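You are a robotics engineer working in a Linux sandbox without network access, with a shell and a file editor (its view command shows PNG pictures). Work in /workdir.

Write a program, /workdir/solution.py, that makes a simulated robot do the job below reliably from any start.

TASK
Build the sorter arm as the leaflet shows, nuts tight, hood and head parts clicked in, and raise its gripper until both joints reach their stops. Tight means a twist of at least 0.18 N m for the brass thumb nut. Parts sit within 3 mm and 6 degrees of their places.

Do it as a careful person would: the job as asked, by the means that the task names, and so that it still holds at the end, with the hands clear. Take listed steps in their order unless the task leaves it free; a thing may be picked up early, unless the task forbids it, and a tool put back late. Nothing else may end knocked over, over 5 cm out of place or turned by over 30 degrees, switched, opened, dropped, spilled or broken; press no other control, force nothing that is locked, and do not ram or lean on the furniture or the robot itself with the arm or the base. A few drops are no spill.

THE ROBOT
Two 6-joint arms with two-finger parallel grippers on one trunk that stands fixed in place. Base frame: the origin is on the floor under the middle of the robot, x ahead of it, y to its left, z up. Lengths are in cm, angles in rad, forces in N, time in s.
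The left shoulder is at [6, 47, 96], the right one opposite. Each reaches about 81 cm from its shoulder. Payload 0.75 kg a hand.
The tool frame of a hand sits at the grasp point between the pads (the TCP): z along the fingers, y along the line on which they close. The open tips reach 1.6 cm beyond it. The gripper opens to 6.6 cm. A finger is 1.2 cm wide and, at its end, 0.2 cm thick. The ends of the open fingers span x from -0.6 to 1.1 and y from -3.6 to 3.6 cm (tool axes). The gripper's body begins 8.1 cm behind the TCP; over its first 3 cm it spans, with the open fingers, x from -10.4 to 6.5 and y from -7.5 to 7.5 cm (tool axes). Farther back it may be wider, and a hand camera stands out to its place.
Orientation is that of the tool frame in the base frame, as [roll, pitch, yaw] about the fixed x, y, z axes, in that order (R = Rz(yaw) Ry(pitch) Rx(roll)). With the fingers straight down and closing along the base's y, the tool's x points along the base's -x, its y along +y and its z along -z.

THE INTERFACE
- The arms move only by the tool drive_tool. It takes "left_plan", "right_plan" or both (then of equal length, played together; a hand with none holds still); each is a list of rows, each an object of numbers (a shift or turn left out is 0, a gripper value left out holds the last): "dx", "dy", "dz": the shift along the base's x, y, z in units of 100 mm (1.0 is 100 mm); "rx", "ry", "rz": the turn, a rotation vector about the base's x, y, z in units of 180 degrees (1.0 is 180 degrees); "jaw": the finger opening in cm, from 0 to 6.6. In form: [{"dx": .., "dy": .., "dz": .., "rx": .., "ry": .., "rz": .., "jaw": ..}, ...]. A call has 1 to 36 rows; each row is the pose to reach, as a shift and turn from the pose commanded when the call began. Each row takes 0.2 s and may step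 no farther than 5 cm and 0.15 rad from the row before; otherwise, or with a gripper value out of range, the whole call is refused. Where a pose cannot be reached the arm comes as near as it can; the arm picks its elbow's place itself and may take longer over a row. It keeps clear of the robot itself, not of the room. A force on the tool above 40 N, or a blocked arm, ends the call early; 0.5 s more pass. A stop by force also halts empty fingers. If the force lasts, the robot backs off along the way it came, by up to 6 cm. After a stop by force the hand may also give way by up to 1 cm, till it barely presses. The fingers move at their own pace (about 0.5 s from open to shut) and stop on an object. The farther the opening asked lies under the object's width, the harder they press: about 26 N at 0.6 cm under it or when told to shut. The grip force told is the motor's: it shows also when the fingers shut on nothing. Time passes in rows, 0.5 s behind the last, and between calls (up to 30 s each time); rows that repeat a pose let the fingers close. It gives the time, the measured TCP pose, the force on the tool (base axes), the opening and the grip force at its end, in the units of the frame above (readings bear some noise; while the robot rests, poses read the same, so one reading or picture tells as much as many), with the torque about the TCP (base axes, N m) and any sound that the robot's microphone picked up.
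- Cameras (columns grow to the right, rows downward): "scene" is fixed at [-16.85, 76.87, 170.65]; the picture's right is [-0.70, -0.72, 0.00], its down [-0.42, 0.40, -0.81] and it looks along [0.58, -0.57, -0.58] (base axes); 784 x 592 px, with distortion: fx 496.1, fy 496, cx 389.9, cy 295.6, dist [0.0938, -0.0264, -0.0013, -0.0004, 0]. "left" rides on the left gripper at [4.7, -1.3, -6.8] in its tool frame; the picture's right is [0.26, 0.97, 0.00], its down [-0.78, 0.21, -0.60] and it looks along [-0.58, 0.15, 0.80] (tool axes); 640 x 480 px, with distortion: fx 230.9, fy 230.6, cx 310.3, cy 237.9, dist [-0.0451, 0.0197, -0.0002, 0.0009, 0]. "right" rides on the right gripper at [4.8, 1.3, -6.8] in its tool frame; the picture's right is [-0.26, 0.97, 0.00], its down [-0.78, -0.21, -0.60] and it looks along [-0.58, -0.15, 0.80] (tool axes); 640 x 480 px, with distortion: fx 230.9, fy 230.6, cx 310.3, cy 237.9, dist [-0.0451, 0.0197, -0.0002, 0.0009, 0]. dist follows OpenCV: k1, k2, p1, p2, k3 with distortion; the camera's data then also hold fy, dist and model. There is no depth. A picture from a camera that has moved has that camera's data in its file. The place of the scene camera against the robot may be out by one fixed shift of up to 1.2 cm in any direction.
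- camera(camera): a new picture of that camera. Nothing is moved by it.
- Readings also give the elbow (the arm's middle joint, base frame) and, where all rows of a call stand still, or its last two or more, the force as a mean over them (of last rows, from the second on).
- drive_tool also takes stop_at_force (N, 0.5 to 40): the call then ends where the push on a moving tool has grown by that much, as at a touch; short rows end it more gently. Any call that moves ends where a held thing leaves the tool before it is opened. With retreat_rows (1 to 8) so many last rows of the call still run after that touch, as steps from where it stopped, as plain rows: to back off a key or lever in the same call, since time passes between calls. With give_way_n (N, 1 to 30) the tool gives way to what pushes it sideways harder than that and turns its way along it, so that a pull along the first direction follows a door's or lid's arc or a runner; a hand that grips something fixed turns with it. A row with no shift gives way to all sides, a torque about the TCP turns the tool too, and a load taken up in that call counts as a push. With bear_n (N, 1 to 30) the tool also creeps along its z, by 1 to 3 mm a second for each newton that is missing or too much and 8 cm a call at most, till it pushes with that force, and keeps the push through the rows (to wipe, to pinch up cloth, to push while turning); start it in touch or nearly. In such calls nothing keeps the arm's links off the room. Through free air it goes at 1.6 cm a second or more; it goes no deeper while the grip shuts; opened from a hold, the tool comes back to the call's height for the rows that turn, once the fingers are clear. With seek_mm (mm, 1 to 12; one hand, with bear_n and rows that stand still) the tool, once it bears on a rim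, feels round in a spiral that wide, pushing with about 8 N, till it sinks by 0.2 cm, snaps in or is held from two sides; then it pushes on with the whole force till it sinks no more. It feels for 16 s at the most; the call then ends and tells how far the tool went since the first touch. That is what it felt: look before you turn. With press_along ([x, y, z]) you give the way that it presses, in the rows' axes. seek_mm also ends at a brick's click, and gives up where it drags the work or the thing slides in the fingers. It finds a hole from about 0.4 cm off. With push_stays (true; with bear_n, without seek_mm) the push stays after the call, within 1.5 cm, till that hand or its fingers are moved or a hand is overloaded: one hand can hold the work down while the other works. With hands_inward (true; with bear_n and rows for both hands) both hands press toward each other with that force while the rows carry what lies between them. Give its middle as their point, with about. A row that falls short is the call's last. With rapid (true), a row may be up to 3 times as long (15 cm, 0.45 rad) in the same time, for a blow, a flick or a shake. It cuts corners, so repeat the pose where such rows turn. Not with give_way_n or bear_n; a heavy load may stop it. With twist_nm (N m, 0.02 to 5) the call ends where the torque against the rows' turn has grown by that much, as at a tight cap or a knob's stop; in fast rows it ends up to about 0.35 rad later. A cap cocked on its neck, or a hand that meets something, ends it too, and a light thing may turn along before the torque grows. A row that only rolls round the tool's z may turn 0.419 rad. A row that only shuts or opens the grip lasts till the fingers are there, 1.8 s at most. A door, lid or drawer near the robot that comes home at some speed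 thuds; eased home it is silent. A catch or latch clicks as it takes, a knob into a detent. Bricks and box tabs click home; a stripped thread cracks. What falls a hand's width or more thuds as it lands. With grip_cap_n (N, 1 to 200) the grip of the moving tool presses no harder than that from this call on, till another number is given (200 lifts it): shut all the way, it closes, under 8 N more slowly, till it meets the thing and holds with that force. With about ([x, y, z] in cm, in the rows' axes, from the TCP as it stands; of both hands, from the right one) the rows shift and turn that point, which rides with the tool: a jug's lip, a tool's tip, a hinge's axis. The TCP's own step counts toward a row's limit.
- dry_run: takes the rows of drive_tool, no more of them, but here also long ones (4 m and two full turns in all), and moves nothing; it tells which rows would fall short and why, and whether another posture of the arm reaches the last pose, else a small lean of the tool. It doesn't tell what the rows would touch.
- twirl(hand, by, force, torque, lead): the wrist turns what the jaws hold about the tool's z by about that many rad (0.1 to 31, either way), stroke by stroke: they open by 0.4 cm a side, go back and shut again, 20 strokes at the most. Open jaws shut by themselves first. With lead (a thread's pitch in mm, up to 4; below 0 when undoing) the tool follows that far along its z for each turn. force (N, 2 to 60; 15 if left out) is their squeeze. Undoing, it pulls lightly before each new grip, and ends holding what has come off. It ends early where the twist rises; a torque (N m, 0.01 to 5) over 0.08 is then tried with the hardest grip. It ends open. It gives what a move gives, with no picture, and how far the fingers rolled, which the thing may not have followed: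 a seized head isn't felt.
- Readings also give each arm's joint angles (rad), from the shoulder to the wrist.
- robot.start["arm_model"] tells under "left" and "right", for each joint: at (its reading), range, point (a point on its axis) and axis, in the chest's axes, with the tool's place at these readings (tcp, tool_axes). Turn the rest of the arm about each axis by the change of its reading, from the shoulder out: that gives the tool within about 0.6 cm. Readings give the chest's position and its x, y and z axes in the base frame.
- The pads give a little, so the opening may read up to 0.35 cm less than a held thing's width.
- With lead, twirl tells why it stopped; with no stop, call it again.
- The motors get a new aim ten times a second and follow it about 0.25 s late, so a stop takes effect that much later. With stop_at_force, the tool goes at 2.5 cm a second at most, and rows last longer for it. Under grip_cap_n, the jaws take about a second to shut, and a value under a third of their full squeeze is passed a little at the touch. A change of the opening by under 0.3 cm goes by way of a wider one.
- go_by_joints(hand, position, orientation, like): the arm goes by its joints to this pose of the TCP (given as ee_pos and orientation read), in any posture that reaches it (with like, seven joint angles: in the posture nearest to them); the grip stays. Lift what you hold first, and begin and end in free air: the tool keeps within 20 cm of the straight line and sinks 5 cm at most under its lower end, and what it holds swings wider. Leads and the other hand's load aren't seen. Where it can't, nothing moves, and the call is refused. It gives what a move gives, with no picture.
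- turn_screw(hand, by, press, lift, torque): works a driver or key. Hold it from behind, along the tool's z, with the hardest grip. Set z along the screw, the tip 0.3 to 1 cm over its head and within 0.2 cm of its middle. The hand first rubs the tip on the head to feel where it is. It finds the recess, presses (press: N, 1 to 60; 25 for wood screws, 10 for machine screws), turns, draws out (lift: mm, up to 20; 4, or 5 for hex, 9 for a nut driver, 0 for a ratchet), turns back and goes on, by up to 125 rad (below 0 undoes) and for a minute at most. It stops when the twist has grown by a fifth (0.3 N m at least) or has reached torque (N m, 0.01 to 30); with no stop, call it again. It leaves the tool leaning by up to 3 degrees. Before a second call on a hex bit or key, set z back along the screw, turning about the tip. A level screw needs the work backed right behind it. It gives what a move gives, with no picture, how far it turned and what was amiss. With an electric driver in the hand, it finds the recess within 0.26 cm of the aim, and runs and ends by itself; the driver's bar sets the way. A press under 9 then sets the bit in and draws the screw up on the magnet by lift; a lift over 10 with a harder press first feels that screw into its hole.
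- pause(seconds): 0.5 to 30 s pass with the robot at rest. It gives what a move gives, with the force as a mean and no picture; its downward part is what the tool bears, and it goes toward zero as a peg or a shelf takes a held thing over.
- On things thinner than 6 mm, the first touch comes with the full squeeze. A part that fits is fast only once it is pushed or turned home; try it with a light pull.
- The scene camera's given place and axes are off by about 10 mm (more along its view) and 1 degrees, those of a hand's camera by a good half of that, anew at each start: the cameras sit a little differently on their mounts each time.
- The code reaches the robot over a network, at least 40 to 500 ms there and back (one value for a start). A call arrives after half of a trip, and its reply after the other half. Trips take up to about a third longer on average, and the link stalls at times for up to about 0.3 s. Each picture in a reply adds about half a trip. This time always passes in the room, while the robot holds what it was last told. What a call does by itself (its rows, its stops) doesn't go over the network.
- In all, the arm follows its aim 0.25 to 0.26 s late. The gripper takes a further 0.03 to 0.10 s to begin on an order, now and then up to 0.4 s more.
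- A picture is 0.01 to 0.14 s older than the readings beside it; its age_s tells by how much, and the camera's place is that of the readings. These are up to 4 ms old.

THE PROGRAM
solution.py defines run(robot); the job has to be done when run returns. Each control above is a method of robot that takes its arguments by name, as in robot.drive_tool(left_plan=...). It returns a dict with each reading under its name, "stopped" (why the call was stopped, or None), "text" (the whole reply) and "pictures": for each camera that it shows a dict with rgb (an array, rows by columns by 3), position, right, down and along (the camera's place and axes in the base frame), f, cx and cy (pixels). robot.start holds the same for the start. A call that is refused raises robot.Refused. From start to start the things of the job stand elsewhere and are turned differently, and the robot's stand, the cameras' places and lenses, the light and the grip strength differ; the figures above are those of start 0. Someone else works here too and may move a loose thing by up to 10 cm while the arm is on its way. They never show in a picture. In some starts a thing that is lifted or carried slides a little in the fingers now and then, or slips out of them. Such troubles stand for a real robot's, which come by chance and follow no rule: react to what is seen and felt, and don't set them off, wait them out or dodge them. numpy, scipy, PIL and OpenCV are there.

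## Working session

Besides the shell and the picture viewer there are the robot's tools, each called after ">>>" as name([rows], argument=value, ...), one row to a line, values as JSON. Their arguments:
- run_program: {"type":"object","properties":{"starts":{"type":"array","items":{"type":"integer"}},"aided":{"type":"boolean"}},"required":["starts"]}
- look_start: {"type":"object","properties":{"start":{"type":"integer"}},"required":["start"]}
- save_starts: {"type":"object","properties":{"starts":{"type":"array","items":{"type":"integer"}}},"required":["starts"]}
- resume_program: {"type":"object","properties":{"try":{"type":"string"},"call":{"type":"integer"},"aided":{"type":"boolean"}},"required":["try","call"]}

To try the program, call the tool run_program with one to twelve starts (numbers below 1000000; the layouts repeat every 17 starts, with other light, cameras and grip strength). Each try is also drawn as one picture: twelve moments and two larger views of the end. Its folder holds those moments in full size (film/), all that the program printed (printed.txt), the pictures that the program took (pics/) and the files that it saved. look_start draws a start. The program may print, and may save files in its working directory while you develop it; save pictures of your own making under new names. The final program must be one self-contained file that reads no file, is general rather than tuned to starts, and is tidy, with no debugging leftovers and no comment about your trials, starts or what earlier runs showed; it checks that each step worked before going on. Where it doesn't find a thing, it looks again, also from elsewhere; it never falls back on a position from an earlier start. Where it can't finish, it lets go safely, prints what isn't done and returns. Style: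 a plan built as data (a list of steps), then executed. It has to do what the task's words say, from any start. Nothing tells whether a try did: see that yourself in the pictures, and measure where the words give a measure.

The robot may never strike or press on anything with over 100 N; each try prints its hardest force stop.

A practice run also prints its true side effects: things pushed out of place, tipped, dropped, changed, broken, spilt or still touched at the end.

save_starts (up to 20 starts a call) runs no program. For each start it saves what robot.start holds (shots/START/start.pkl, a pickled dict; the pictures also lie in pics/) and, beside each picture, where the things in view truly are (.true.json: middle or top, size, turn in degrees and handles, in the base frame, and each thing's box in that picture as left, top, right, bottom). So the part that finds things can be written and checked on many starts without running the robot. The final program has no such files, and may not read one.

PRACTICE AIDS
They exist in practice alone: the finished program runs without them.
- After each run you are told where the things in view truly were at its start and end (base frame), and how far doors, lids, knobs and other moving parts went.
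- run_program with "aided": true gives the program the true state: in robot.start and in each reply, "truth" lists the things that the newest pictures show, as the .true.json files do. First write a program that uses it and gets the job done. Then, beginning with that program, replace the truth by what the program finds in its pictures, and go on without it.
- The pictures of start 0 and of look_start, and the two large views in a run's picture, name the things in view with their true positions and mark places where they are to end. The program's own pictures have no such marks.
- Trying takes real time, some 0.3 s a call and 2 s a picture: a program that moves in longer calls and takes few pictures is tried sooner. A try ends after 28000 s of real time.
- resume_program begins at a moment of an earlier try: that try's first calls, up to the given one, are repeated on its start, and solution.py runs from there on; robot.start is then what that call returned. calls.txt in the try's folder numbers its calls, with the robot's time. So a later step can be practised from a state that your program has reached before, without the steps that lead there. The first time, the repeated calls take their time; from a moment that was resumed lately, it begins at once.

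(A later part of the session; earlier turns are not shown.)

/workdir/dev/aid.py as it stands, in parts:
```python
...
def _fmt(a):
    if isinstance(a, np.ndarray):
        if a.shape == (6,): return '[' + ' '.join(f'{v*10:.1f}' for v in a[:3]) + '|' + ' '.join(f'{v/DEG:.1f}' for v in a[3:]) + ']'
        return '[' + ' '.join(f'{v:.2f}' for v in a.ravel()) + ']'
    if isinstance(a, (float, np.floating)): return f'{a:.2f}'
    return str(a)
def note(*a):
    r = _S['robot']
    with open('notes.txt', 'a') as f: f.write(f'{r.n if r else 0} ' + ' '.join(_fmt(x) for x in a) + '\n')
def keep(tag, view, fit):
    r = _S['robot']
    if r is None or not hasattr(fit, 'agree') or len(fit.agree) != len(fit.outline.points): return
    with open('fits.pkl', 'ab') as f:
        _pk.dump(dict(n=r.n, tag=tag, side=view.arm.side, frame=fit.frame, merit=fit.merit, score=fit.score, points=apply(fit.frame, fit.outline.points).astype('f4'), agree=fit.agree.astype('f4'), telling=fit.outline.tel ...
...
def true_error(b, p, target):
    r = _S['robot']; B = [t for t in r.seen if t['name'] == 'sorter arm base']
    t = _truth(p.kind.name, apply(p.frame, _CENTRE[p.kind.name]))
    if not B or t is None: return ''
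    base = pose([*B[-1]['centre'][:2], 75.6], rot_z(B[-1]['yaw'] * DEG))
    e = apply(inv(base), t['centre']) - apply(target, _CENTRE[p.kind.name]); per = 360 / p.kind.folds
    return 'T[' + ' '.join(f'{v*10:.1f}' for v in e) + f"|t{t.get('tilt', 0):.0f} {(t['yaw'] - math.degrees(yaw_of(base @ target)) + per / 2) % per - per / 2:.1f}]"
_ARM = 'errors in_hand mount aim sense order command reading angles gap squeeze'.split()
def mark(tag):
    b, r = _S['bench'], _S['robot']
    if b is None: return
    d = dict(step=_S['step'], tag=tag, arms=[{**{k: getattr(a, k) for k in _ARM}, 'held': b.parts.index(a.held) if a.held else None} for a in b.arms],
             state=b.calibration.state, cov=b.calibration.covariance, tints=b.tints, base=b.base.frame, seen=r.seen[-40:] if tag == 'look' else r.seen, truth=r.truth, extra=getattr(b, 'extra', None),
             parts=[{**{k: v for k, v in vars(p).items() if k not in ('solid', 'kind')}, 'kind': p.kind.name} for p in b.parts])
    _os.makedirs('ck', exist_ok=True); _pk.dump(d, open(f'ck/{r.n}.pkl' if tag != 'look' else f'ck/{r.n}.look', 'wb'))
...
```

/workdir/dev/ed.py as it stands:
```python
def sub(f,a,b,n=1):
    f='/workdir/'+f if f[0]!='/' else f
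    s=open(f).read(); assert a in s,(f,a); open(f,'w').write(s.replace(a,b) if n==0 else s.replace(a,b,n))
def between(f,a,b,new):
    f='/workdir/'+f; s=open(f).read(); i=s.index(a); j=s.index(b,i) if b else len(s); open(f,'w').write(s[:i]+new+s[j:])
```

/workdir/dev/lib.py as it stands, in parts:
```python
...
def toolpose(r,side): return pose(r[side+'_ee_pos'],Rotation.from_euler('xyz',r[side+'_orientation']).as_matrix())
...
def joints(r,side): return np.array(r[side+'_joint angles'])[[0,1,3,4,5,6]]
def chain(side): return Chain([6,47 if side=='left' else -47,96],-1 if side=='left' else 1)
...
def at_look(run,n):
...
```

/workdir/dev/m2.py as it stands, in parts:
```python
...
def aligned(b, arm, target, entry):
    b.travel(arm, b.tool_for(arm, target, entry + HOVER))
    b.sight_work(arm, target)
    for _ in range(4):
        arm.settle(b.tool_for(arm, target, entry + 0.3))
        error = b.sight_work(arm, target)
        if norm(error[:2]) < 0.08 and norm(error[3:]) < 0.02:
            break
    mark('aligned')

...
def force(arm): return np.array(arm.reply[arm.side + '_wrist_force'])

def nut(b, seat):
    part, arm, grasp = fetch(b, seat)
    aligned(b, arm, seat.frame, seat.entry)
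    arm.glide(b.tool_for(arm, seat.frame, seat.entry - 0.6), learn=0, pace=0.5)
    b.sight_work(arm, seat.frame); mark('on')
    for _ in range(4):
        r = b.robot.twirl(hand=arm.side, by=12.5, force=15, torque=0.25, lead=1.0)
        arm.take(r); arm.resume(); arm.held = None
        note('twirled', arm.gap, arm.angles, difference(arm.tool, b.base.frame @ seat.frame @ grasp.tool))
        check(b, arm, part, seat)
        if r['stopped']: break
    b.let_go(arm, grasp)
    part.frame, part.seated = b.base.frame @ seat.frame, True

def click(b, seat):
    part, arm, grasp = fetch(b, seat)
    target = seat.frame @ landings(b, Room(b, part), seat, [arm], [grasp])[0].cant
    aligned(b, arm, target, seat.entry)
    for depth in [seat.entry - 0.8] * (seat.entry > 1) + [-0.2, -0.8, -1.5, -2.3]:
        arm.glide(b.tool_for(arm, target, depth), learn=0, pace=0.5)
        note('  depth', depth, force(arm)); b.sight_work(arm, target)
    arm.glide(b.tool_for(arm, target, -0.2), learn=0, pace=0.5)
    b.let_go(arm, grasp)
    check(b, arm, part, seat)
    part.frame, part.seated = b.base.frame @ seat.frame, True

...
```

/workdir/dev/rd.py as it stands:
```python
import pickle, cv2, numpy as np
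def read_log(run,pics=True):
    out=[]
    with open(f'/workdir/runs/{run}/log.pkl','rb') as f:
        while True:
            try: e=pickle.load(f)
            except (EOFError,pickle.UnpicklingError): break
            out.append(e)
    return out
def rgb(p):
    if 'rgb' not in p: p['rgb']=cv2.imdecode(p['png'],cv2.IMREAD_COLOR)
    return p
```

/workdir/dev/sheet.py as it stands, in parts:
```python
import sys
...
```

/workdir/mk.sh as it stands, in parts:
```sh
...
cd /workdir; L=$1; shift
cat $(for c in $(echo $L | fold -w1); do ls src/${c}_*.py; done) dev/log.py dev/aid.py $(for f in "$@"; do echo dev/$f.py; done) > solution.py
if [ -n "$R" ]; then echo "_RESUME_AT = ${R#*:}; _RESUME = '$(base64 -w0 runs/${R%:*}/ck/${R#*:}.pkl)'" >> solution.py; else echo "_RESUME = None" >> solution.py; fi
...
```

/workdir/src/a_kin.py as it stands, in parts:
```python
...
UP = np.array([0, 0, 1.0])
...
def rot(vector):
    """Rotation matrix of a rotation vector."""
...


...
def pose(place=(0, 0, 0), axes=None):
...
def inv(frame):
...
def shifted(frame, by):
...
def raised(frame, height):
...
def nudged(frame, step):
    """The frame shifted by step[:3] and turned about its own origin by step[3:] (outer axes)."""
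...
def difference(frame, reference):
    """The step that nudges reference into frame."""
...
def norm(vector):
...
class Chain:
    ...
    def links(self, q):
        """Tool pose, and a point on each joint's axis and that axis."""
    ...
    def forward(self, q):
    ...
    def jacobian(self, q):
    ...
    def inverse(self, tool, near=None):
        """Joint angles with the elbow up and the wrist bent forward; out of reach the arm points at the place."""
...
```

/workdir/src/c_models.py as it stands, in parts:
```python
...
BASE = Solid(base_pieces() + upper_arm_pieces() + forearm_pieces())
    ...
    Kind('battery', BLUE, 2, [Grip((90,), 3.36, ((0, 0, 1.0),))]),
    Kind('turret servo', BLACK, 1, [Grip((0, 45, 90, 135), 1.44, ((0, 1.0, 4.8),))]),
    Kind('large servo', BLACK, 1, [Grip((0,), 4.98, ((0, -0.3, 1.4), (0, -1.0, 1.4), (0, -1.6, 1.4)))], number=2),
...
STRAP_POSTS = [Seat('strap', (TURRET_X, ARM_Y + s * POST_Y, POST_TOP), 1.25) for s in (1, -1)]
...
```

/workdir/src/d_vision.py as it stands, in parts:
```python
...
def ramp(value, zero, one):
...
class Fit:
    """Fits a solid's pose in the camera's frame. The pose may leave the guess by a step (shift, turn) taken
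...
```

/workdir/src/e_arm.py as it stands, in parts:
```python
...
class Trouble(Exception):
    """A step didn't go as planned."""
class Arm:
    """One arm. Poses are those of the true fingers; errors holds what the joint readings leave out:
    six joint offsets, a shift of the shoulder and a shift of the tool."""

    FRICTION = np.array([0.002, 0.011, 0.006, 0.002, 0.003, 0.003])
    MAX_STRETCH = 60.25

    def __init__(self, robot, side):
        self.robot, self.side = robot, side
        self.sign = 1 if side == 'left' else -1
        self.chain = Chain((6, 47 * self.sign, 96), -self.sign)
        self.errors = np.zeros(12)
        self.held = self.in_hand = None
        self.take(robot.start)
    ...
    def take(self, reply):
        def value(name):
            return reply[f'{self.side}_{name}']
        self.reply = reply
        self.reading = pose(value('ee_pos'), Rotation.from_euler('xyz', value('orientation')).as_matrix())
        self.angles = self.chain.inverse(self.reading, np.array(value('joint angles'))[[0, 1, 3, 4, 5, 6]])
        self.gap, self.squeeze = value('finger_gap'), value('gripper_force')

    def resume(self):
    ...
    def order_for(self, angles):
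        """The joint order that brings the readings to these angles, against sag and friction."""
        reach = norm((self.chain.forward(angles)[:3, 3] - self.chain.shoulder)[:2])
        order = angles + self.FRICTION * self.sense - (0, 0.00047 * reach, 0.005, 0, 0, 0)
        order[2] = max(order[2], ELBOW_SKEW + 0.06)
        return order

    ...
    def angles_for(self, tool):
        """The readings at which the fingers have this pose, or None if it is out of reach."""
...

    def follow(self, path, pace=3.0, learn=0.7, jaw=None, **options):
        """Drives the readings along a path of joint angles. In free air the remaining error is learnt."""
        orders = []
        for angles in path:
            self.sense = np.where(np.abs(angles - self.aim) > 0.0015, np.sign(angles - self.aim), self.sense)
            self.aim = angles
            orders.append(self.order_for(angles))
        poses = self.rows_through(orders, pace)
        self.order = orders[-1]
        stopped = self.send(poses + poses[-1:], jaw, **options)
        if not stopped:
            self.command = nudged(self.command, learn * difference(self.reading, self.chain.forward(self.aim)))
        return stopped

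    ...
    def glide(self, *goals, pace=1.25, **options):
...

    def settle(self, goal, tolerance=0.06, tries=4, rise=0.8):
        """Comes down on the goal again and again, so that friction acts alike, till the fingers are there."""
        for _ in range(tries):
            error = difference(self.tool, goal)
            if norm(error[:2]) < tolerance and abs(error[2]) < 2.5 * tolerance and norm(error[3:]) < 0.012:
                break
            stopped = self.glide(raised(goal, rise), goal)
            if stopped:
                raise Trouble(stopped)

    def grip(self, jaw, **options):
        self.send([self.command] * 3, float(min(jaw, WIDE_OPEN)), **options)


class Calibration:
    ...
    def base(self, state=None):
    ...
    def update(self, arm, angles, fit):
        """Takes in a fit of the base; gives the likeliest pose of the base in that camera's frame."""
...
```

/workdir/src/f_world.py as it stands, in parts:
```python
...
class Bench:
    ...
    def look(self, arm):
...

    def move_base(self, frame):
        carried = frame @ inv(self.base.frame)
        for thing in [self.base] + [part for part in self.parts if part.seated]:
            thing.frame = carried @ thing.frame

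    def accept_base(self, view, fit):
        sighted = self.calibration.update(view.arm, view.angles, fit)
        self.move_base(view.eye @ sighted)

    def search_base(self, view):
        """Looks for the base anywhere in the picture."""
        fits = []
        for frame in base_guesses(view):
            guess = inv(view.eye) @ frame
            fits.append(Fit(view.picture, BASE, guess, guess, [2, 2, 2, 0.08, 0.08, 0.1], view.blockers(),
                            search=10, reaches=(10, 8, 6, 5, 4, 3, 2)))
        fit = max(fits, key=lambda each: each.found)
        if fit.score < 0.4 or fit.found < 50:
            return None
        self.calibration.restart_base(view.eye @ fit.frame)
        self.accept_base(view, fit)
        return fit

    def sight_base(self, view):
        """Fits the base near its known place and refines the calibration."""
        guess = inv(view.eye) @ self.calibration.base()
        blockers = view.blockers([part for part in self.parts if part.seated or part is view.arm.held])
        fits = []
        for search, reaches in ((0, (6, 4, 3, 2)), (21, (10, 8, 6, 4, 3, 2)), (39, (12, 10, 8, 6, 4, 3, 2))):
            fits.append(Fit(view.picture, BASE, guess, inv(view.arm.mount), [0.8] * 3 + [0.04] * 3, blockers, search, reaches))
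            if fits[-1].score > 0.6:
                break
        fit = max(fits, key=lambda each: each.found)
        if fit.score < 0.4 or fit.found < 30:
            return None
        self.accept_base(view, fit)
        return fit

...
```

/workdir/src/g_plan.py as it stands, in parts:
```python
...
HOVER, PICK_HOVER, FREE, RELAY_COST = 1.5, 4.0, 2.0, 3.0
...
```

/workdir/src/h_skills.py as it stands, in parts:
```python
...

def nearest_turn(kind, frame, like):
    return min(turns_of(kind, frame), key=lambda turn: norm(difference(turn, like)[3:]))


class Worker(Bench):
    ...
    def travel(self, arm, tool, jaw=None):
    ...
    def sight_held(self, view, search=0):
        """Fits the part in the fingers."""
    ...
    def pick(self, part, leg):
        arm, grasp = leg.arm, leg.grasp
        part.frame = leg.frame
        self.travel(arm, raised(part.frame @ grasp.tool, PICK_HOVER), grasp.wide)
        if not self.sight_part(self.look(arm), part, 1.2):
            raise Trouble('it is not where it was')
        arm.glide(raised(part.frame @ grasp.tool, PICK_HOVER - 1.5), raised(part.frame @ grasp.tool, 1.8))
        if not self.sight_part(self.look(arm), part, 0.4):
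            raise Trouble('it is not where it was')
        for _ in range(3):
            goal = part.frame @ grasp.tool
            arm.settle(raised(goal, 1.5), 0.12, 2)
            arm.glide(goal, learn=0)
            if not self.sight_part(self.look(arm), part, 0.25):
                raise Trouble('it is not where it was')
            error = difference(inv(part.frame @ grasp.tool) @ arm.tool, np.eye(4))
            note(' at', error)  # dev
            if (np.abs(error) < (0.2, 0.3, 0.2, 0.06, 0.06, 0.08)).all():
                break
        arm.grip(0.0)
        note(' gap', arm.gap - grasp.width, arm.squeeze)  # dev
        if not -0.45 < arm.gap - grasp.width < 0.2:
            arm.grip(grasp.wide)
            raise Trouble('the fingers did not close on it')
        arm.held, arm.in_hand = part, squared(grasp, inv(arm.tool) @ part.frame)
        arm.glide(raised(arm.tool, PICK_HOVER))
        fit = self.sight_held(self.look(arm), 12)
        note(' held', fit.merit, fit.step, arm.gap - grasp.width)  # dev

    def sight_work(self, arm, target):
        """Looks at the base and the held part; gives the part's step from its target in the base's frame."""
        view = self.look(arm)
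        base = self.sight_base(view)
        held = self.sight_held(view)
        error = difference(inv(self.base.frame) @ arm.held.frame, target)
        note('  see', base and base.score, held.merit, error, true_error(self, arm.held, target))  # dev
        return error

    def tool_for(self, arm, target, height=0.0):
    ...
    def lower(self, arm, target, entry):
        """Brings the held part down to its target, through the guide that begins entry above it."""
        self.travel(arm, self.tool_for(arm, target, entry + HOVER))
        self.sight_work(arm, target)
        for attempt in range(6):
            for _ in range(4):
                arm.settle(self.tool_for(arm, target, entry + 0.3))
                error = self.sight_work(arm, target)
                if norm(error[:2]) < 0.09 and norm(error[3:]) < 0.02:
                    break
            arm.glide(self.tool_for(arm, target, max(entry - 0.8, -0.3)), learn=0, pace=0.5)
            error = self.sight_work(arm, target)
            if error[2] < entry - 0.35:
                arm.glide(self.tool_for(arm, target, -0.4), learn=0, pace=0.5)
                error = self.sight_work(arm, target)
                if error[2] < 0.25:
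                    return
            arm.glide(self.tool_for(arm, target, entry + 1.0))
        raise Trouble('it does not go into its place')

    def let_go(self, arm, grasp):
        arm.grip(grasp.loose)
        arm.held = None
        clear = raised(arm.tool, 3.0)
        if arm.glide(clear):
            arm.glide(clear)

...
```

View /workdir/v/a.png

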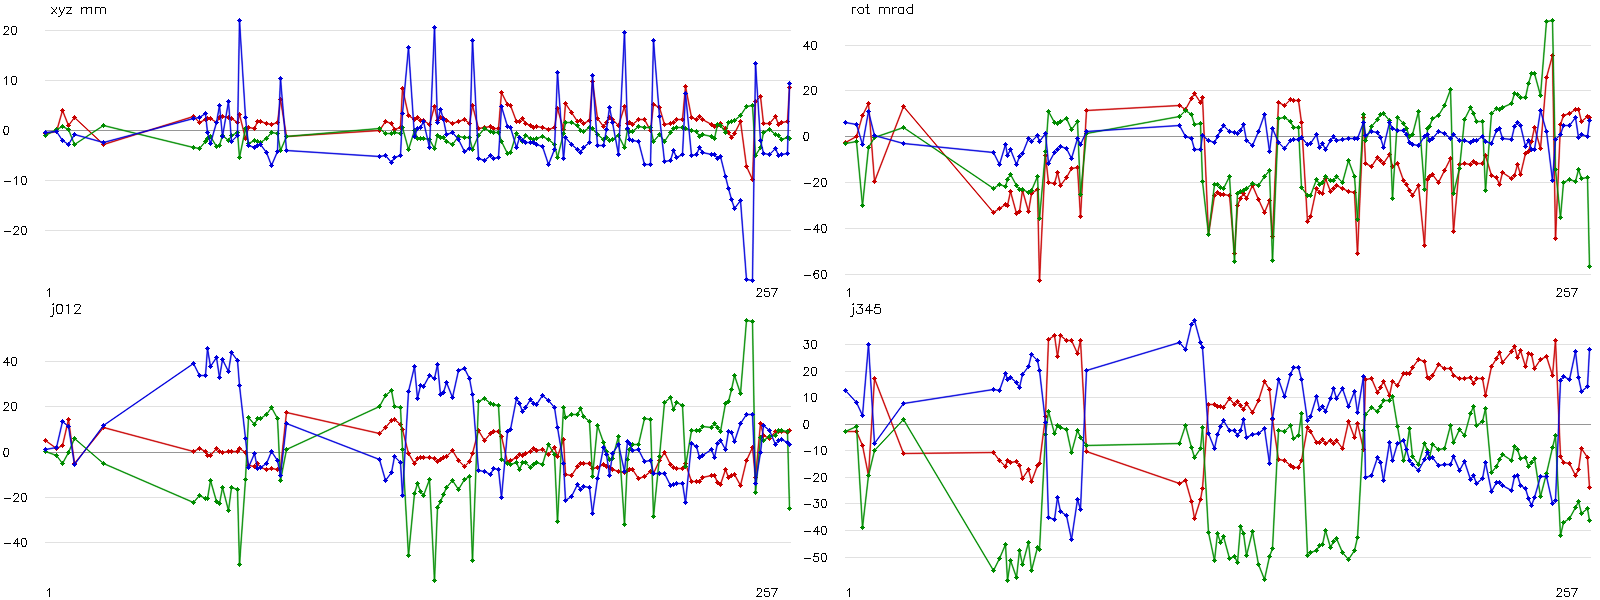

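```bash
cd /workdir/dev && cat > fr3.py <<'EOF'
from lib import *
from scipy.optimize import least_squares
def seq(run,side):
    L=read_log(run); ch=chain(side); cmd=None; out=[]
    for e in L:
        r=e['r']
        if side+'_ee_pos' not in r: continue
        T=toolpose(r,side); qn=ch.inverse(T,joints(r,side))
        if cmd is None: cmd=T; q=qn; continue
        rows=e['kw'].get(side+'_plan')
        if not rows: continue
        if r['stopped']: break
        path=[nudged(cmd,np.array([row.get(k,0)*s for k,s in zip(('dx','dy','dz','rx','ry','rz'),(10,10,10,np.pi,np.pi,np.pi))])) for row in rows]
        out.append(dict(n=e['n'],path=[cmd]+path,q=qn,q0=q,F=np.array(r[side+'_wrist_force']))); cmd=path[-1]; q=qn
    return ch,out
def torques(ch,q):
    tool,pts,ax=ch.links(q); ms=[((pts[1]+pts[2])/2,0.8),((pts[2]+pts[3])/2,0.85),(pts[3]+(tool[:3,3]-pts[3])*0.45,0.9)]
    return np.array([sum(m*9.8*np.cross(c-pts[j],-UP)@ax[j]/100 for c,m in ms[[0,0,1,2,2,2][j]:]) for j in range(6)])
def predict(ch,S,x,par):
    res=[]
    for d in S:
        if 'o' not in d or d['x']!=tuple(x): d['o']=np.array([ch.inverse(shifted(p,x[:3])@pose(axes=rot(x[3:])),d['q']) for p in d['path']]); d['x']=tuple(x)
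        if 'g' not in d: d['g']=torques(ch,d['q'])
        g=d['g']; sag=par[:6]*g; dead=np.abs(par[6:12])+np.abs(par[12:18]*g); q=d['q0']
        for o in d['o']: q=np.clip(q,o+sag-dead,o+sag+dead)
        res.append(d['q']-q)
    return np.array(res)
if __name__=='__main__':
  for run,side,last in (('012_start21','left',230),('012_start21','right',230),('010_start20','right',99)):
    ch,S=seq(run,side); S=[d for d in S if d['n']<last and abs(d['F'][2])<5.5]
    f=lambda p: np.r_[predict(ch,S,p[:6],p[6:]).ravel()*1000,p[6:12]*100,p[18:]*100]
    p=least_squares(f,np.r_[np.zeros(6),np.zeros(6),[.002,.005,.003,.002,.002,.002],[0,.001,.001,.001,.001,0]],loss='soft_l1',f_scale=2,x_scale=np.r_[[.1]*3,[.01]*3,[.002]*18],max_nfev=25).x
    R=predict(ch,S,p[:6],p[6:]); print(run,side,len(S),'off',p[:3]*10,p[3:6]*1000,'\n sag/Nm',p[6:12]*1000,'dead0',abs(p[12:18])*1000,'dead/Nm',abs(p[18:])*1000,'\n mean g',np.mean([d['g'] for d in S],0),'res',1480*np.median(abs(R),0))
    C=np.array([ch.jacobian(d['q'])@r for d,r in zip(S,R)]); print(' cart res mm',14.8*np.median(abs(C[:,:3]),0),'rot',1480*np.median(abs(C[:,3:]),0), 'diff',14.8*np.median(abs(np.diff(C[:,:3],axis=0)),0)/1.41)
EOF
python fr3.py
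```

```text
012_start21 left 92 off [-0.27  0.17  6.44] [ 14.61 -12.1   -0.12] 
 sag/Nm [ 0.    2.72  2.34  9.2  10.3  -0.  ] dead0 [1.7  2.58 5.74 1.54 1.46 2.08] dead/Nm [0.   1.62 0.08 0.   2.11 0.  ] 
 mean g [0.   7.22 3.39 0.04 0.01 0.  ] res [1.27 2.77 4.11 2.49 3.96 3.3 ]
 cart res mm [0.66 0.65 1.15] rot [2.3  2.26 3.15] diff [0.44 0.57 0.95]
012_start21 right 45 off [-0.6  -0.33  8.05] [-18.49  -9.57  -0.69] 
 sag/Nm [-0.    2.55  1.86 10.92 17.57 -0.  ] dead0 [2.82 5.77 5.99 2.89 3.02 3.48] dead/Nm [0.   0.93 0.07 4.16 0.01 0.  ] 
 mean g [ 0.    7.07  3.37  0.04  0.02 -0.  ] res [1.42 2.06 4.19 2.56 3.52 3.49]
 cart res mm [0.8  0.84 1.22] rot [2.94 3.17 2.01] diff [0.85 0.57 1.16]
010_start20 right 19 off [0.75 0.54 9.71] [-18.31 -13.34  -1.19] 
 sag/Nm [-0.    2.53  2.15  0.98 -1.36  0.  ] dead0 [2.93 1.99 0.   1.77 2.72 1.51] dead/Nm [0.   1.72 1.44 2.04 0.   0.  ] 
 mean g [ 0.    6.72  3.37 -0.02  0.03 -0.  ] res [1.52 2.01 2.87 3.17 2.83 4.16]
 cart res mm [1.22 0.73 0.66] rot [2.46 3.54 3.24] diff [0.99 0.72 1.24]
```

```bash
cd /workdir/dev && cat > u3.py <<'EOF'
from lib import *
from lib import _fmt
for n in (224,228,229,234):
    b,v=at_look('012_start21',n); arm=v.arm; seat=STRAP_POSTS[1]
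    print(n,'before',_fmt(difference(arm.tool,b.tool_for(arm,seat.frame,1.55))),_fmt(difference(inv(b.base.frame)@arm.tool@arm.in_hand,seat.frame)), arm.in_hand[:3,3])
    b.look=lambda arm:v; b.sight_work(arm,seat.frame)
    print(n,'after',_fmt(difference(arm.tool,b.tool_for(arm,seat.frame,1.55))))
EOF
python u3.py; sed -n '/strap left -0\/3/,$p' ../runs/012_start21/notes.txt | sed -n 5,9p
```

```text
224 before [-1.8 0.1 14.1|-0.3 0.1 -0.5] [0.5 -2.1 28.9|-0.1 -0.3 -0.5] [-0.1  -0.01  1.78]
  see None 0.85 [0.2 -2.1 28.6|-0.2 -0.1 -0.5] T[0.5 -2.8 27.5|t0 0.0]
224 after [-1.9 0.4 13.8|-0.1 0.2 -0.5]
228 before [0.2 0.3 -0.3|-0.5 0.4 0.0] [0.5 -0.2 14.6|-0.4 -0.5 0.0] [-0.13 -0.01  1.81]
  see 0.88 0.82 [1.1 -0.7 13.6|-0.5 -0.3 0.1] T[0.5 -0.8 13.5|t0 0.0]
228 after [-0.1 0.3 -0.7|-0.3 0.5 0.1]
229 before [-0.1 0.3 -0.7|-0.3 0.5 0.1] [1.1 -0.7 13.6|-0.5 -0.3 0.1] [-0.13 -0.    1.81]
  see 0.80 0.82 [1.7 -1.1 12.8|-0.6 -0.2 0.1] T[0.5 -0.8 13.5|t0 0.0]
229 after [0.0 0.9 -0.2|-0.2 0.6 0.1]
234 before [-2.0 0.8 -4.2|-0.8 1.7 -0.7] [2.1 -3.7 8.9|-1.7 -0.8 -0.7] [-0.13 -0.    1.82]
  see 0.65 0.85 [3.2 -4.5 8.3|-1.5 2.1 -0.9] T[0.5 -2.8 10.5|t2 -1.0]
234 after [-1.6 1.4 -2.3|2.1 1.5 -0.9]
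222 MARK 7 held
224   see None 0.85 [0.2 -2.1 28.6|-0.2 -0.1 -0.5] T[0.5 -2.8 27.5|t0 0.0]
228   see 0.88 0.82 [1.1 -0.7 13.6|-0.5 -0.3 0.1] T[0.5 -0.8 13.5|t0 0.0]
229   see 0.80 0.82 [1.7 -1.1 12.8|-0.6 -0.2 0.1] T[0.5 -0.8 13.5|t0 0.0]
234   see 0.65 0.85 [3.2 -4.5 8.3|-1.5 2.1 -0.9] T[0.5 -2.8 10.5|t2 -1.0]
```

```bash
cd /workdir/dev && python - <<'EOF'
from ed import *
f='src/f_world.py'
between(f,"    def move_base","    def search_base",'''    def move_base(self, frame):
        for part in self.parts:
            if part.seated:
                part.frame = frame @ inv(self.base.frame) @ part.frame
        self.base.frame = frame

    def accept_base(self, view, fit):
        sighted = self.calibration.update(view.arm, view.angles, fit)
        self.move_base(view.eye @ sighted)

''')
between(f,"    def sight_base","    def near",'''    def fit_base(self, view):
        """Fits the base near its known place; it looks wider only if much of it should show and doesn't."""
        guess, hinge = inv(view.eye) @ self.calibration.base(), inv(view.arm.mount)
        blockers = view.blockers([part for part in self.parts if part.seated or part is view.arm.held])
        spread = np.array([1, 1, 1, 0.05, 0.05, 0.05])
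        fit = Fit(view.picture, BASE, guess, hinge, 0.25 * spread, blockers)
        for search, reaches in ((21, (10, 8, 6, 4, 3, 2)), (39, (12, 10, 8, 6, 4, 3, 2))):
            if fit.score < 0.6 and fit.count > 80:
                wider = Fit(view.picture, BASE, guess, hinge, 0.8 * spread, blockers, search, reaches)
                fit = wider if wider.score > 0.45 and wider.found > 1.15 * fit.found else fit
        keep('base', view, fit)  # dev
        return fit if fit.score > 0.33 and fit.found > 12 else None

    def sight_base(self, view):
        """Refines the calibration by a picture taken in free air."""
        fit = self.fit_base(view)
        if fit:
            self.accept_base(view, fit)
        return fit

''')
f='src/e_arm.py'
sub(f,"    FRICTION = np.array([0.002, 0.011, 0.006, 0.002, 0.003, 0.003])\n","")
between(f,"        reach = norm((self.chain.forward","        order[2] = max",'''        reach = norm((self.chain.links(angles)[1][3] - self.chain.shoulder)[:2])
        friction = np.array([0.0022, 0.003 + 0.00024 * reach, 0.006, 0.002, 0.0025, 0.0025])
        order = angles + friction * self.sense - (0, 0.00042 * reach, 0.007, 0, 0, 0)
''')
sub(f,"""        self.gap, self.squeeze = value('finger_gap'), value('gripper_force')
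""","""        self.gap, self.force = value('finger_gap'), np.array(value('wrist_force'))
""")
sub(f,"pace=3.0, learn=0.7,","pace=3.0, free=True,")
sub(f,"""        if not stopped:
            self.command = nudged(self.command, learn * difference(self.reading, self.chain.forward(self.aim)))
""","""        if free and not stopped:
            error = difference(self.reading, self.chain.forward(self.aim))
            shares = 0.35 + 0.5 * np.array([ramp(norm(error[:3]), 0.1, 0.4), ramp(norm(error[3:]), 0.005, 0.02)])
            self.command = nudged(self.command, np.repeat(shares, 3) * error)
""")
between(f,"    def settle","    def grip",'''    def settle(self, goal, tolerance=0.08, tries=3):
        """Comes down on the goal again and again, so that friction acts alike, till the fingers are there."""
        for _ in range(tries):
            error = difference(self.tool, goal)
            if norm(error[:2]) < tolerance and abs(error[2]) < 2.5 * tolerance and norm(error[3:]) < 0.15 * tolerance:
                break
            top = raised(goal, 1.0)
            top = top if self.angles_for(top) is not None else goal
            stopped = self.glide(top, goal)
            if stopped:
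                raise Trouble(stopped)

    def touch_down(self, goal, deepest):
        """Goes down, from a little above the goal's height to deepest below it, till something bears the hand."""
        unloaded = self.force[2]
        for depth in np.arange(0, deepest + 0.3, 0.4):
            stopped = self.glide(raised(goal, -depth), pace=0.6, free=False)
            lag = self.tool[2, 3] - goal[2, 3] + depth
            if stopped or lag > 0.7 or lag > 0.1 and self.force[2] > unloaded + 3:
                return True
        return False

''')
sub('dev/aid.py',"gap squeeze'","gap force'")
sub('src/c_models.py',"((0, 1.0, 4.8),)","((0, 1.0, 5.05),)")
f='src/h_skills.py'
sub(f,"arm.glide(goal, learn=0)","arm.glide(goal, free=False)")
sub(f,", arm.squeeze)",")")
between(f,"    def sight_work","    def let_go",'''    def sight_work(self, arm, target, touching=False):
        """Looks at the base and the held part; gives the part's step from its target in the base's frame."""
        view = self.look(arm)
        base = self.fit_base(view) if touching else self.sight_base(view)
        held = self.sight_held(view)
        frame = view.eye @ base.frame if touching and base else self.base.frame
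        error = difference(inv(frame) @ arm.held.frame, target)
        note('  touch' if touching else '  see', base and base.score, held.merit, error, true_error(self, arm.held, target), f'F{arm.force[2]:.0f}')  # dev
        return error

    def tool_for(self, arm, target, height=0.0):
        return raised(self.base.frame @ target @ inv(arm.in_hand), height)

    def align(self, arm, target, height):
        for _ in range(3):
            arm.settle(self.tool_for(arm, target, height))
            before = self.tool_for(arm, target)
            self.sight_work(arm, target)
            if norm(difference(self.tool_for(arm, target), before) * (1, 1, 0.5, 6, 6, 6)) < 0.12:
                break

    def lower(self, arm, target, entry):
        """Brings the held part down to its target, through the guide that begins entry above it."""
        self.travel(arm, self.tool_for(arm, target, entry + HOVER))
        self.sight_work(arm, target)
        for attempt in range(8):
            self.align(arm, target, entry + 0.6)
            arm.touch_down(self.tool_for(arm, target, entry - 0.4), entry + 0.6)
            error = self.sight_work(arm, target, touching=True)
            if error[2] < 0.25:
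                return
        raise Trouble('it does not go into its place')

''')
f='dev/m2.py'
between(f,"    for _ in range(4):\n        arm.settle","    mark('aligned')","    b.align(arm, target, entry + 0.6)\n")
sub(f,"""    arm.glide(b.tool_for(arm, seat.frame, seat.entry - 0.6), learn=0, pace=0.5)
    b.sight_work(arm, seat.frame); mark('on')""","""    arm.touch_down(b.tool_for(arm, seat.frame, seat.entry - 0.3), 1.0)
    b.sight_work(arm, seat.frame, True); mark('on')""")
sub(f,"learn=0","free=False",0)
sub(f,"note('  depth', depth, force(arm)); b.sight_work(arm, target)","b.sight_work(arm, target, True)")
EOF
cd ..; ./mk.sh abcdefgh m2
```

```text
1720 solution.py
```

>>> run_program(starts=[21,24,16], aided=true)

```text
start 21: the program ran to its end; ended at 1099 s after 404 calls; force stops 0; side effects: spare bolt was pushed out of place; picture: runs/013_start21/film.png
truly, at the start (base frame, cm): sorter arm base middle [41.5, 6.0, 81.4], turned -90.0 degrees; large servo middle [35.8, 49.3, 76.6], turned -90.0 degrees; servo strap middle [43.2, 47.1, 76.5], turned -90.0 degrees; large servo middle [34.2, 38.1, 76.6], turned 87.0 degrees; servo strap middle [48.2, 47.2, 76.5], turned -90.0 degrees; turret servo middle [33.3, -20.4, 78.4], turned -176.0 degrees; servo board middle [45.4, -17.6, 76.9], turned 141.0 degrees; battery pack middle [39.7, -29.7, 76.4], turned -90.0 degrees; brass thumb nut middle [45.3, 36.3, 76.1], turned -117.0 degrees; brass thumb nut middle [48.6, 31.3, 76.2], turned 84.0 degrees; board hood middle [39.6, -49.1, 76.5], turned -48.0 degrees; wrist servo middle [45.6, -37.8, 77.0], turned -130.0 degrees; wrist camera middle [47.0, -46.0, 77.2], turned 105.0 degrees; claw gripper middle [45.6, -30.2,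 76.5], turned -96.0 degrees; upper arm middle [42.5, 10.2, 89.7], turned to -0.0 degrees (shut 0.0, open 30.0); forearm middle [42.5, -1.8, 87.8], turned to -0.0 degrees (shut 0.0, open 25.0)
truly, at the end (base frame, cm): sorter arm base middle [41.1, 6.2, 81.4], turned -89.0 degrees; large servo middle [46.7, 15.1, 83.5], turned 91.0 degrees; servo strap middle [36.0, 14.9, 85.1], turned -89.0 degrees; large servo middle [37.1, 14.8, 83.5], turned -89.0 degrees; servo strap middle [47.8, 15.1, 85.1], turned -89.0 degrees; turret servo middle [40.8, 21.5, 80.1], turned -89.0 degrees; servo board middle [35.2, 3.8, 78.8], turned -89.0 degrees; battery pack middle [35.4, -5.6, 78.1], turned 91.0 degrees; brass thumb nut middle [47.6, 20.3, 86.2], turned -165.0 degrees; brass thumb nut middle [27.8, 89.0, 76.3], turned 64.0 degrees; board hood middle [35.1, 3.8, 78.8], turned -89.0 degrees; wrist servo middle [42.4, -4.3, 86.7], turned -89.0 degrees; wrist camera middle [42.4, -7.1, 87.3], turned -88.0 degrees; claw gripper middle [42.6, -12.1, 86.3], turned -88.0 degrees; forearm middle [42.3, -1.6, 88.0], turned to 0.1 degrees (shut 0.0, open 25.0); cross screwdriver middle [56.5, -15.0, 76.5], turned -82.0 degrees
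truly, parts that move: upper arm turns from 0 (shut) to 30 (open) degrees: -0 at the start, -0 to 1.8 on the way, 0.9 at the end; forearm turns from 0 (shut) to 25 (open) degrees: -0 at the start, -0 to 1 on the way, 0.1 at the end; controller power button slides from 0 (shut) to 2 (open) mm: -0 at the start, -0 to -0 on the way, -0 at the end

start 24: the program ran to its end; ended at 76 s after 30 calls; force stops 0; side effects: none; picture: runs/013_start24/film.png
truly, at the start (base frame, cm): sorter arm base middle [41.5, 6.0, 81.4], turned -90.0 degrees; large servo middle [34.3, 49.0, 76.6], turned -121.0 degrees; servo strap middle [43.6, 47.8, 76.5], turned -95.0 degrees; large servo middle [34.5, 39.6, 76.6], turned 85.0 degrees; servo strap middle [48.5, 47.3, 76.5], turned -95.0 degrees; turret servo middle [38.3, -20.0, 78.4], turned -10.0 degrees; servo board middle [41.6, -44.3, 75.8], turned 7.0 degrees; battery pack middle [34.6, -28.1, 76.4], turned -89.0 degrees; brass thumb nut middle [39.9, 37.8, 76.1], turned 83.0 degrees; brass thumb nut middle [47.1, 31.9, 76.2], turned 105.0 degrees; board hood middle [46.6, -27.2, 76.9], turned 48.0 degrees; wrist servo middle [49.9, -18.9, 77.0], turned -179.0 degrees; wrist camera middle [48.2, -50.5, 77.2], turned 165.0 degrees; claw gripper middle [36.3, -37.2, 76.5], turned 151.0 degrees; upper arm middle [42.5, 10.2, 89.7], turned to -0.0 degrees (shut 0.0, open 30.0); forearm middle [42.5, -1.8, 87.8], turned to -0.0 degrees (shut 0.0, open 25.0)
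truly, at the end (base frame, cm): sorter arm base middle [41.5, 6.0, 81.4], turned -90.0 degrees; large servo middle [34.3, 49.0, 76.6], turned -121.0 degrees; servo strap middle [43.6, 47.8, 76.5], turned -95.0 degrees; large servo middle [34.5, 39.6, 76.6], turned 85.0 degrees; servo strap middle [48.5, 47.3, 76.5], turned -95.0 degrees; turret servo middle [38.6, -20.1, 78.4], turned -2.0 degrees; servo board middle [41.6, -44.3, 75.8], turned 7.0 degrees; battery pack middle [34.6, -28.1, 76.4], turned -89.0 degrees; brass thumb nut middle [39.9, 37.8, 76.1], turned 83.0 degrees; brass thumb nut middle [47.1, 31.9, 76.2], turned 105.0 degrees; board hood middle [46.6, -27.2, 76.9], turned 48.0 degrees; wrist servo middle [49.9, -18.9, 77.0], turned -179.0 degrees; wrist camera middle [48.2, -50.5, 77.2], turned 165.0 degrees; claw gripper middle [36.3, -37.2, 76.5], turned 151.0 degrees; cream head tray middle [41.2, -28.9, 75.6], turned -89.0 degrees; forearm middle [42.5, -1.8, 87.8], turned to -0.0 degrees (shut 0.0, open 25.0)
truly, parts that move: upper arm turns from 0 (shut) to 30 (open) degrees: -0 at the start, -0 to -0 on the way, -0 at the end; forearm turns from 0 (shut) to 25 (open) degrees: -0 at the start, -0 to -0 on the way, -0 at the end
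2 the fingers did not close on it

start 16: the program ran to its end; ended at 852 s after 387 calls; force stops 1, the hardest at 44 N; side effects: none; picture: runs/013_start16/film.png
truly, at the start (base frame, cm): sorter arm base middle [36.5, 6.1, 81.4], turned -90.0 degrees; large servo middle [39.4, 32.8, 76.6], turned -12.0 degrees; servo strap middle [39.1, 44.5, 76.5], turned -90.0 degrees; large servo middle [30.9, 35.5, 76.6], turned 90.0 degrees; servo strap middle [44.1, 44.5, 76.5], turned -90.0 degrees; turret servo middle [31.6, -18.6, 78.4], turned -113.0 degrees; servo board middle [43.8, -18.6, 76.9], turned 0.0 degrees; battery pack middle [29.9, -28.5, 76.4], turned -90.0 degrees; brass thumb nut middle [30.0, 56.2, 75.7], turned 150.0 degrees; brass thumb nut middle [23.5, 44.2, 75.7], turned 134.0 degrees; board hood middle [38.4, -31.7, 76.9], turned 52.0 degrees; wrist servo middle [24.8, -15.9, 76.6], turned -25.0 degrees; wrist camera middle [39.5, -50.4, 77.2], turned 111.0 degrees; claw gripper middle [29.7, -42.4, 76.5], turned -108.0 degrees; upper arm middle [37.5, 10.2, 89.7], turned to -0.0 degrees (shut 0.0, open 30.0); forearm middle [37.5, -1.8, 87.8], turned to -0.0 degrees (shut 0.0, open 25.0)
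truly, at the end (base frame, cm): sorter arm base middle [36.5, 6.1, 81.4], turned -90.0 degrees; large servo middle [32.8, 14.8, 83.5], turned -90.0 degrees; servo strap middle [31.7, 14.7, 85.1], turned 90.0 degrees; large servo middle [42.3, 14.8, 83.5], turned 90.0 degrees; servo strap middle [43.4, 14.9, 85.1], turned 90.0 degrees; turret servo middle [36.5, 21.4, 80.1], turned -90.0 degrees; servo board middle [30.6, 3.8, 78.8], turned -90.0 degrees; battery pack middle [30.5, -5.7, 78.1], turned -90.0 degrees; brass thumb nut middle [43.3, 20.0, 86.1], turned -69.0 degrees; brass thumb nut middle [31.7, 20.0, 86.7], turned -15.0 degrees; board hood middle [30.5, 3.8, 78.8], turned -90.0 degrees; wrist servo middle [37.5, -4.5, 86.4], turned -90.0 degrees; wrist camera middle [37.5, -6.8, 87.0], turned 91.0 degrees; claw gripper middle [37.5, -12.3, 86.0], turned -90.0 degrees; forearm middle [37.5, -1.8, 87.8], turned to -0.0 degrees (shut 0.0, open 25.0); upper arm middle [37.5, 10.2, 89.7], turned to -0.0 degrees (shut 0.0, open 30.0)
truly, parts that move: upper arm turns from 0 (shut) to 30 (open) degrees: -0 at the start, -0 to -0 on the way, -0 at the end; forearm turns from 0 (shut) to 25 (open) degrees: -0 at the start, -0 to -0 on the way, -0 at the end; controller power button slides from 0 (shut) to 2 (open) mm: -0 at the start, -0 to -0 on the way, -0 at the end
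```

```bash
cd /workdir; ls; wc -l src/* dev/*; cat mk.sh
```

```text
__pycache__
dev
mk.sh
pics
runs
shots
solution.py
src
start0
v
   142 src/a_kin.py
   140 src/b_solid.py
   175 src/c_models.py
   221 src/d_vision.py
   192 src/e_arm.py
   233 src/f_world.py
   248 src/g_plan.py
   202 src/h_skills.py
    68 dev/aid.py
    25 dev/an1.py
    15 dev/an2.py
    21 dev/an3.py
    14 dev/an4.py
    25 dev/an5.py
    12 dev/an6.py
    83 dev/ba0.py
    99 dev/basefit.pkl
    87 dev/basefit2.pkl
    13 dev/body1.py
    12 dev/calls.py
    10 dev/cams005.pkl
  1226 dev/colours.pkl
    18 dev/crops.py
    10 dev/e1.py
    19 dev/e2.py
    34 dev/e3.py
    16 dev/e4.py
    36 dev/e5.py
    18 dev/e6.py
    31 dev/e7.py
     5 dev/ed.py
    13 dev/err1.py
    19 dev/err2.py
    10 dev/fing0.py
    44 dev/fing1.py
    11 dev/fing2.py
    50 dev/fing3.py
    19 dev/fitbase.py
    27 dev/fitbase2.py
    30 dev/fitparts.py
    33 dev/fr1.py
     5 dev/fr2.py
    34 dev/fr3.py
    27 dev/geo.py
    20 dev/lag1.py
    55 dev/layouts.pkl
    17 dev/leaf.py
   136 dev/lib.py
    30 dev/log.py
     9 dev/m1.py
    68 dev/m2.py
    10 dev/mklay.py
    46 dev/models0.py
    41 dev/models1.py
     0 dev/mount16.pkl
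     7 dev/pk.py
    24 dev/plot.py
    12 dev/rd.py
    17 dev/replay.py
    12 dev/sb.py
    17 dev/sheet.py
    19 dev/show.py
    14 dev/t1.py
     7 dev/t2.py
    16 dev/t3.py
    17 dev/t4.py
    26 dev/t5.py
    19 dev/t6.py
    20 dev/t7.py
     9 dev/t8.py
    16 dev/t9.py
     9 dev/u1.py
    16 dev/u2.py
     7 dev/u3.py
    10 dev/v1.py
     9 dev/v2.py
    36 dev/xl2.py
    57 dev/xlib.py
    11 dev/z1.py
    17 dev/zoom.py
  4628 total
#!/bin/bash
# usage: [R=run:call] mk.sh <letters> <dev files...>
cd /workdir; L=$1; shift
cat $(for c in $(echo $L | fold -w1); do ls src/${c}_*.py; done) dev/log.py dev/aid.py $(for f in "$@"; do echo dev/$f.py; done) > solution.py
if [ -n "$R" ]; then echo "_RESUME_AT = ${R#*:}; _RESUME = '$(base64 -w0 runs/${R%:*}/ck/${R#*:}.pkl)'" >> solution.py; else echo "_RESUME = None" >> solution.py; fi
python -m py_compile solution.py && wc -l solution.py
```

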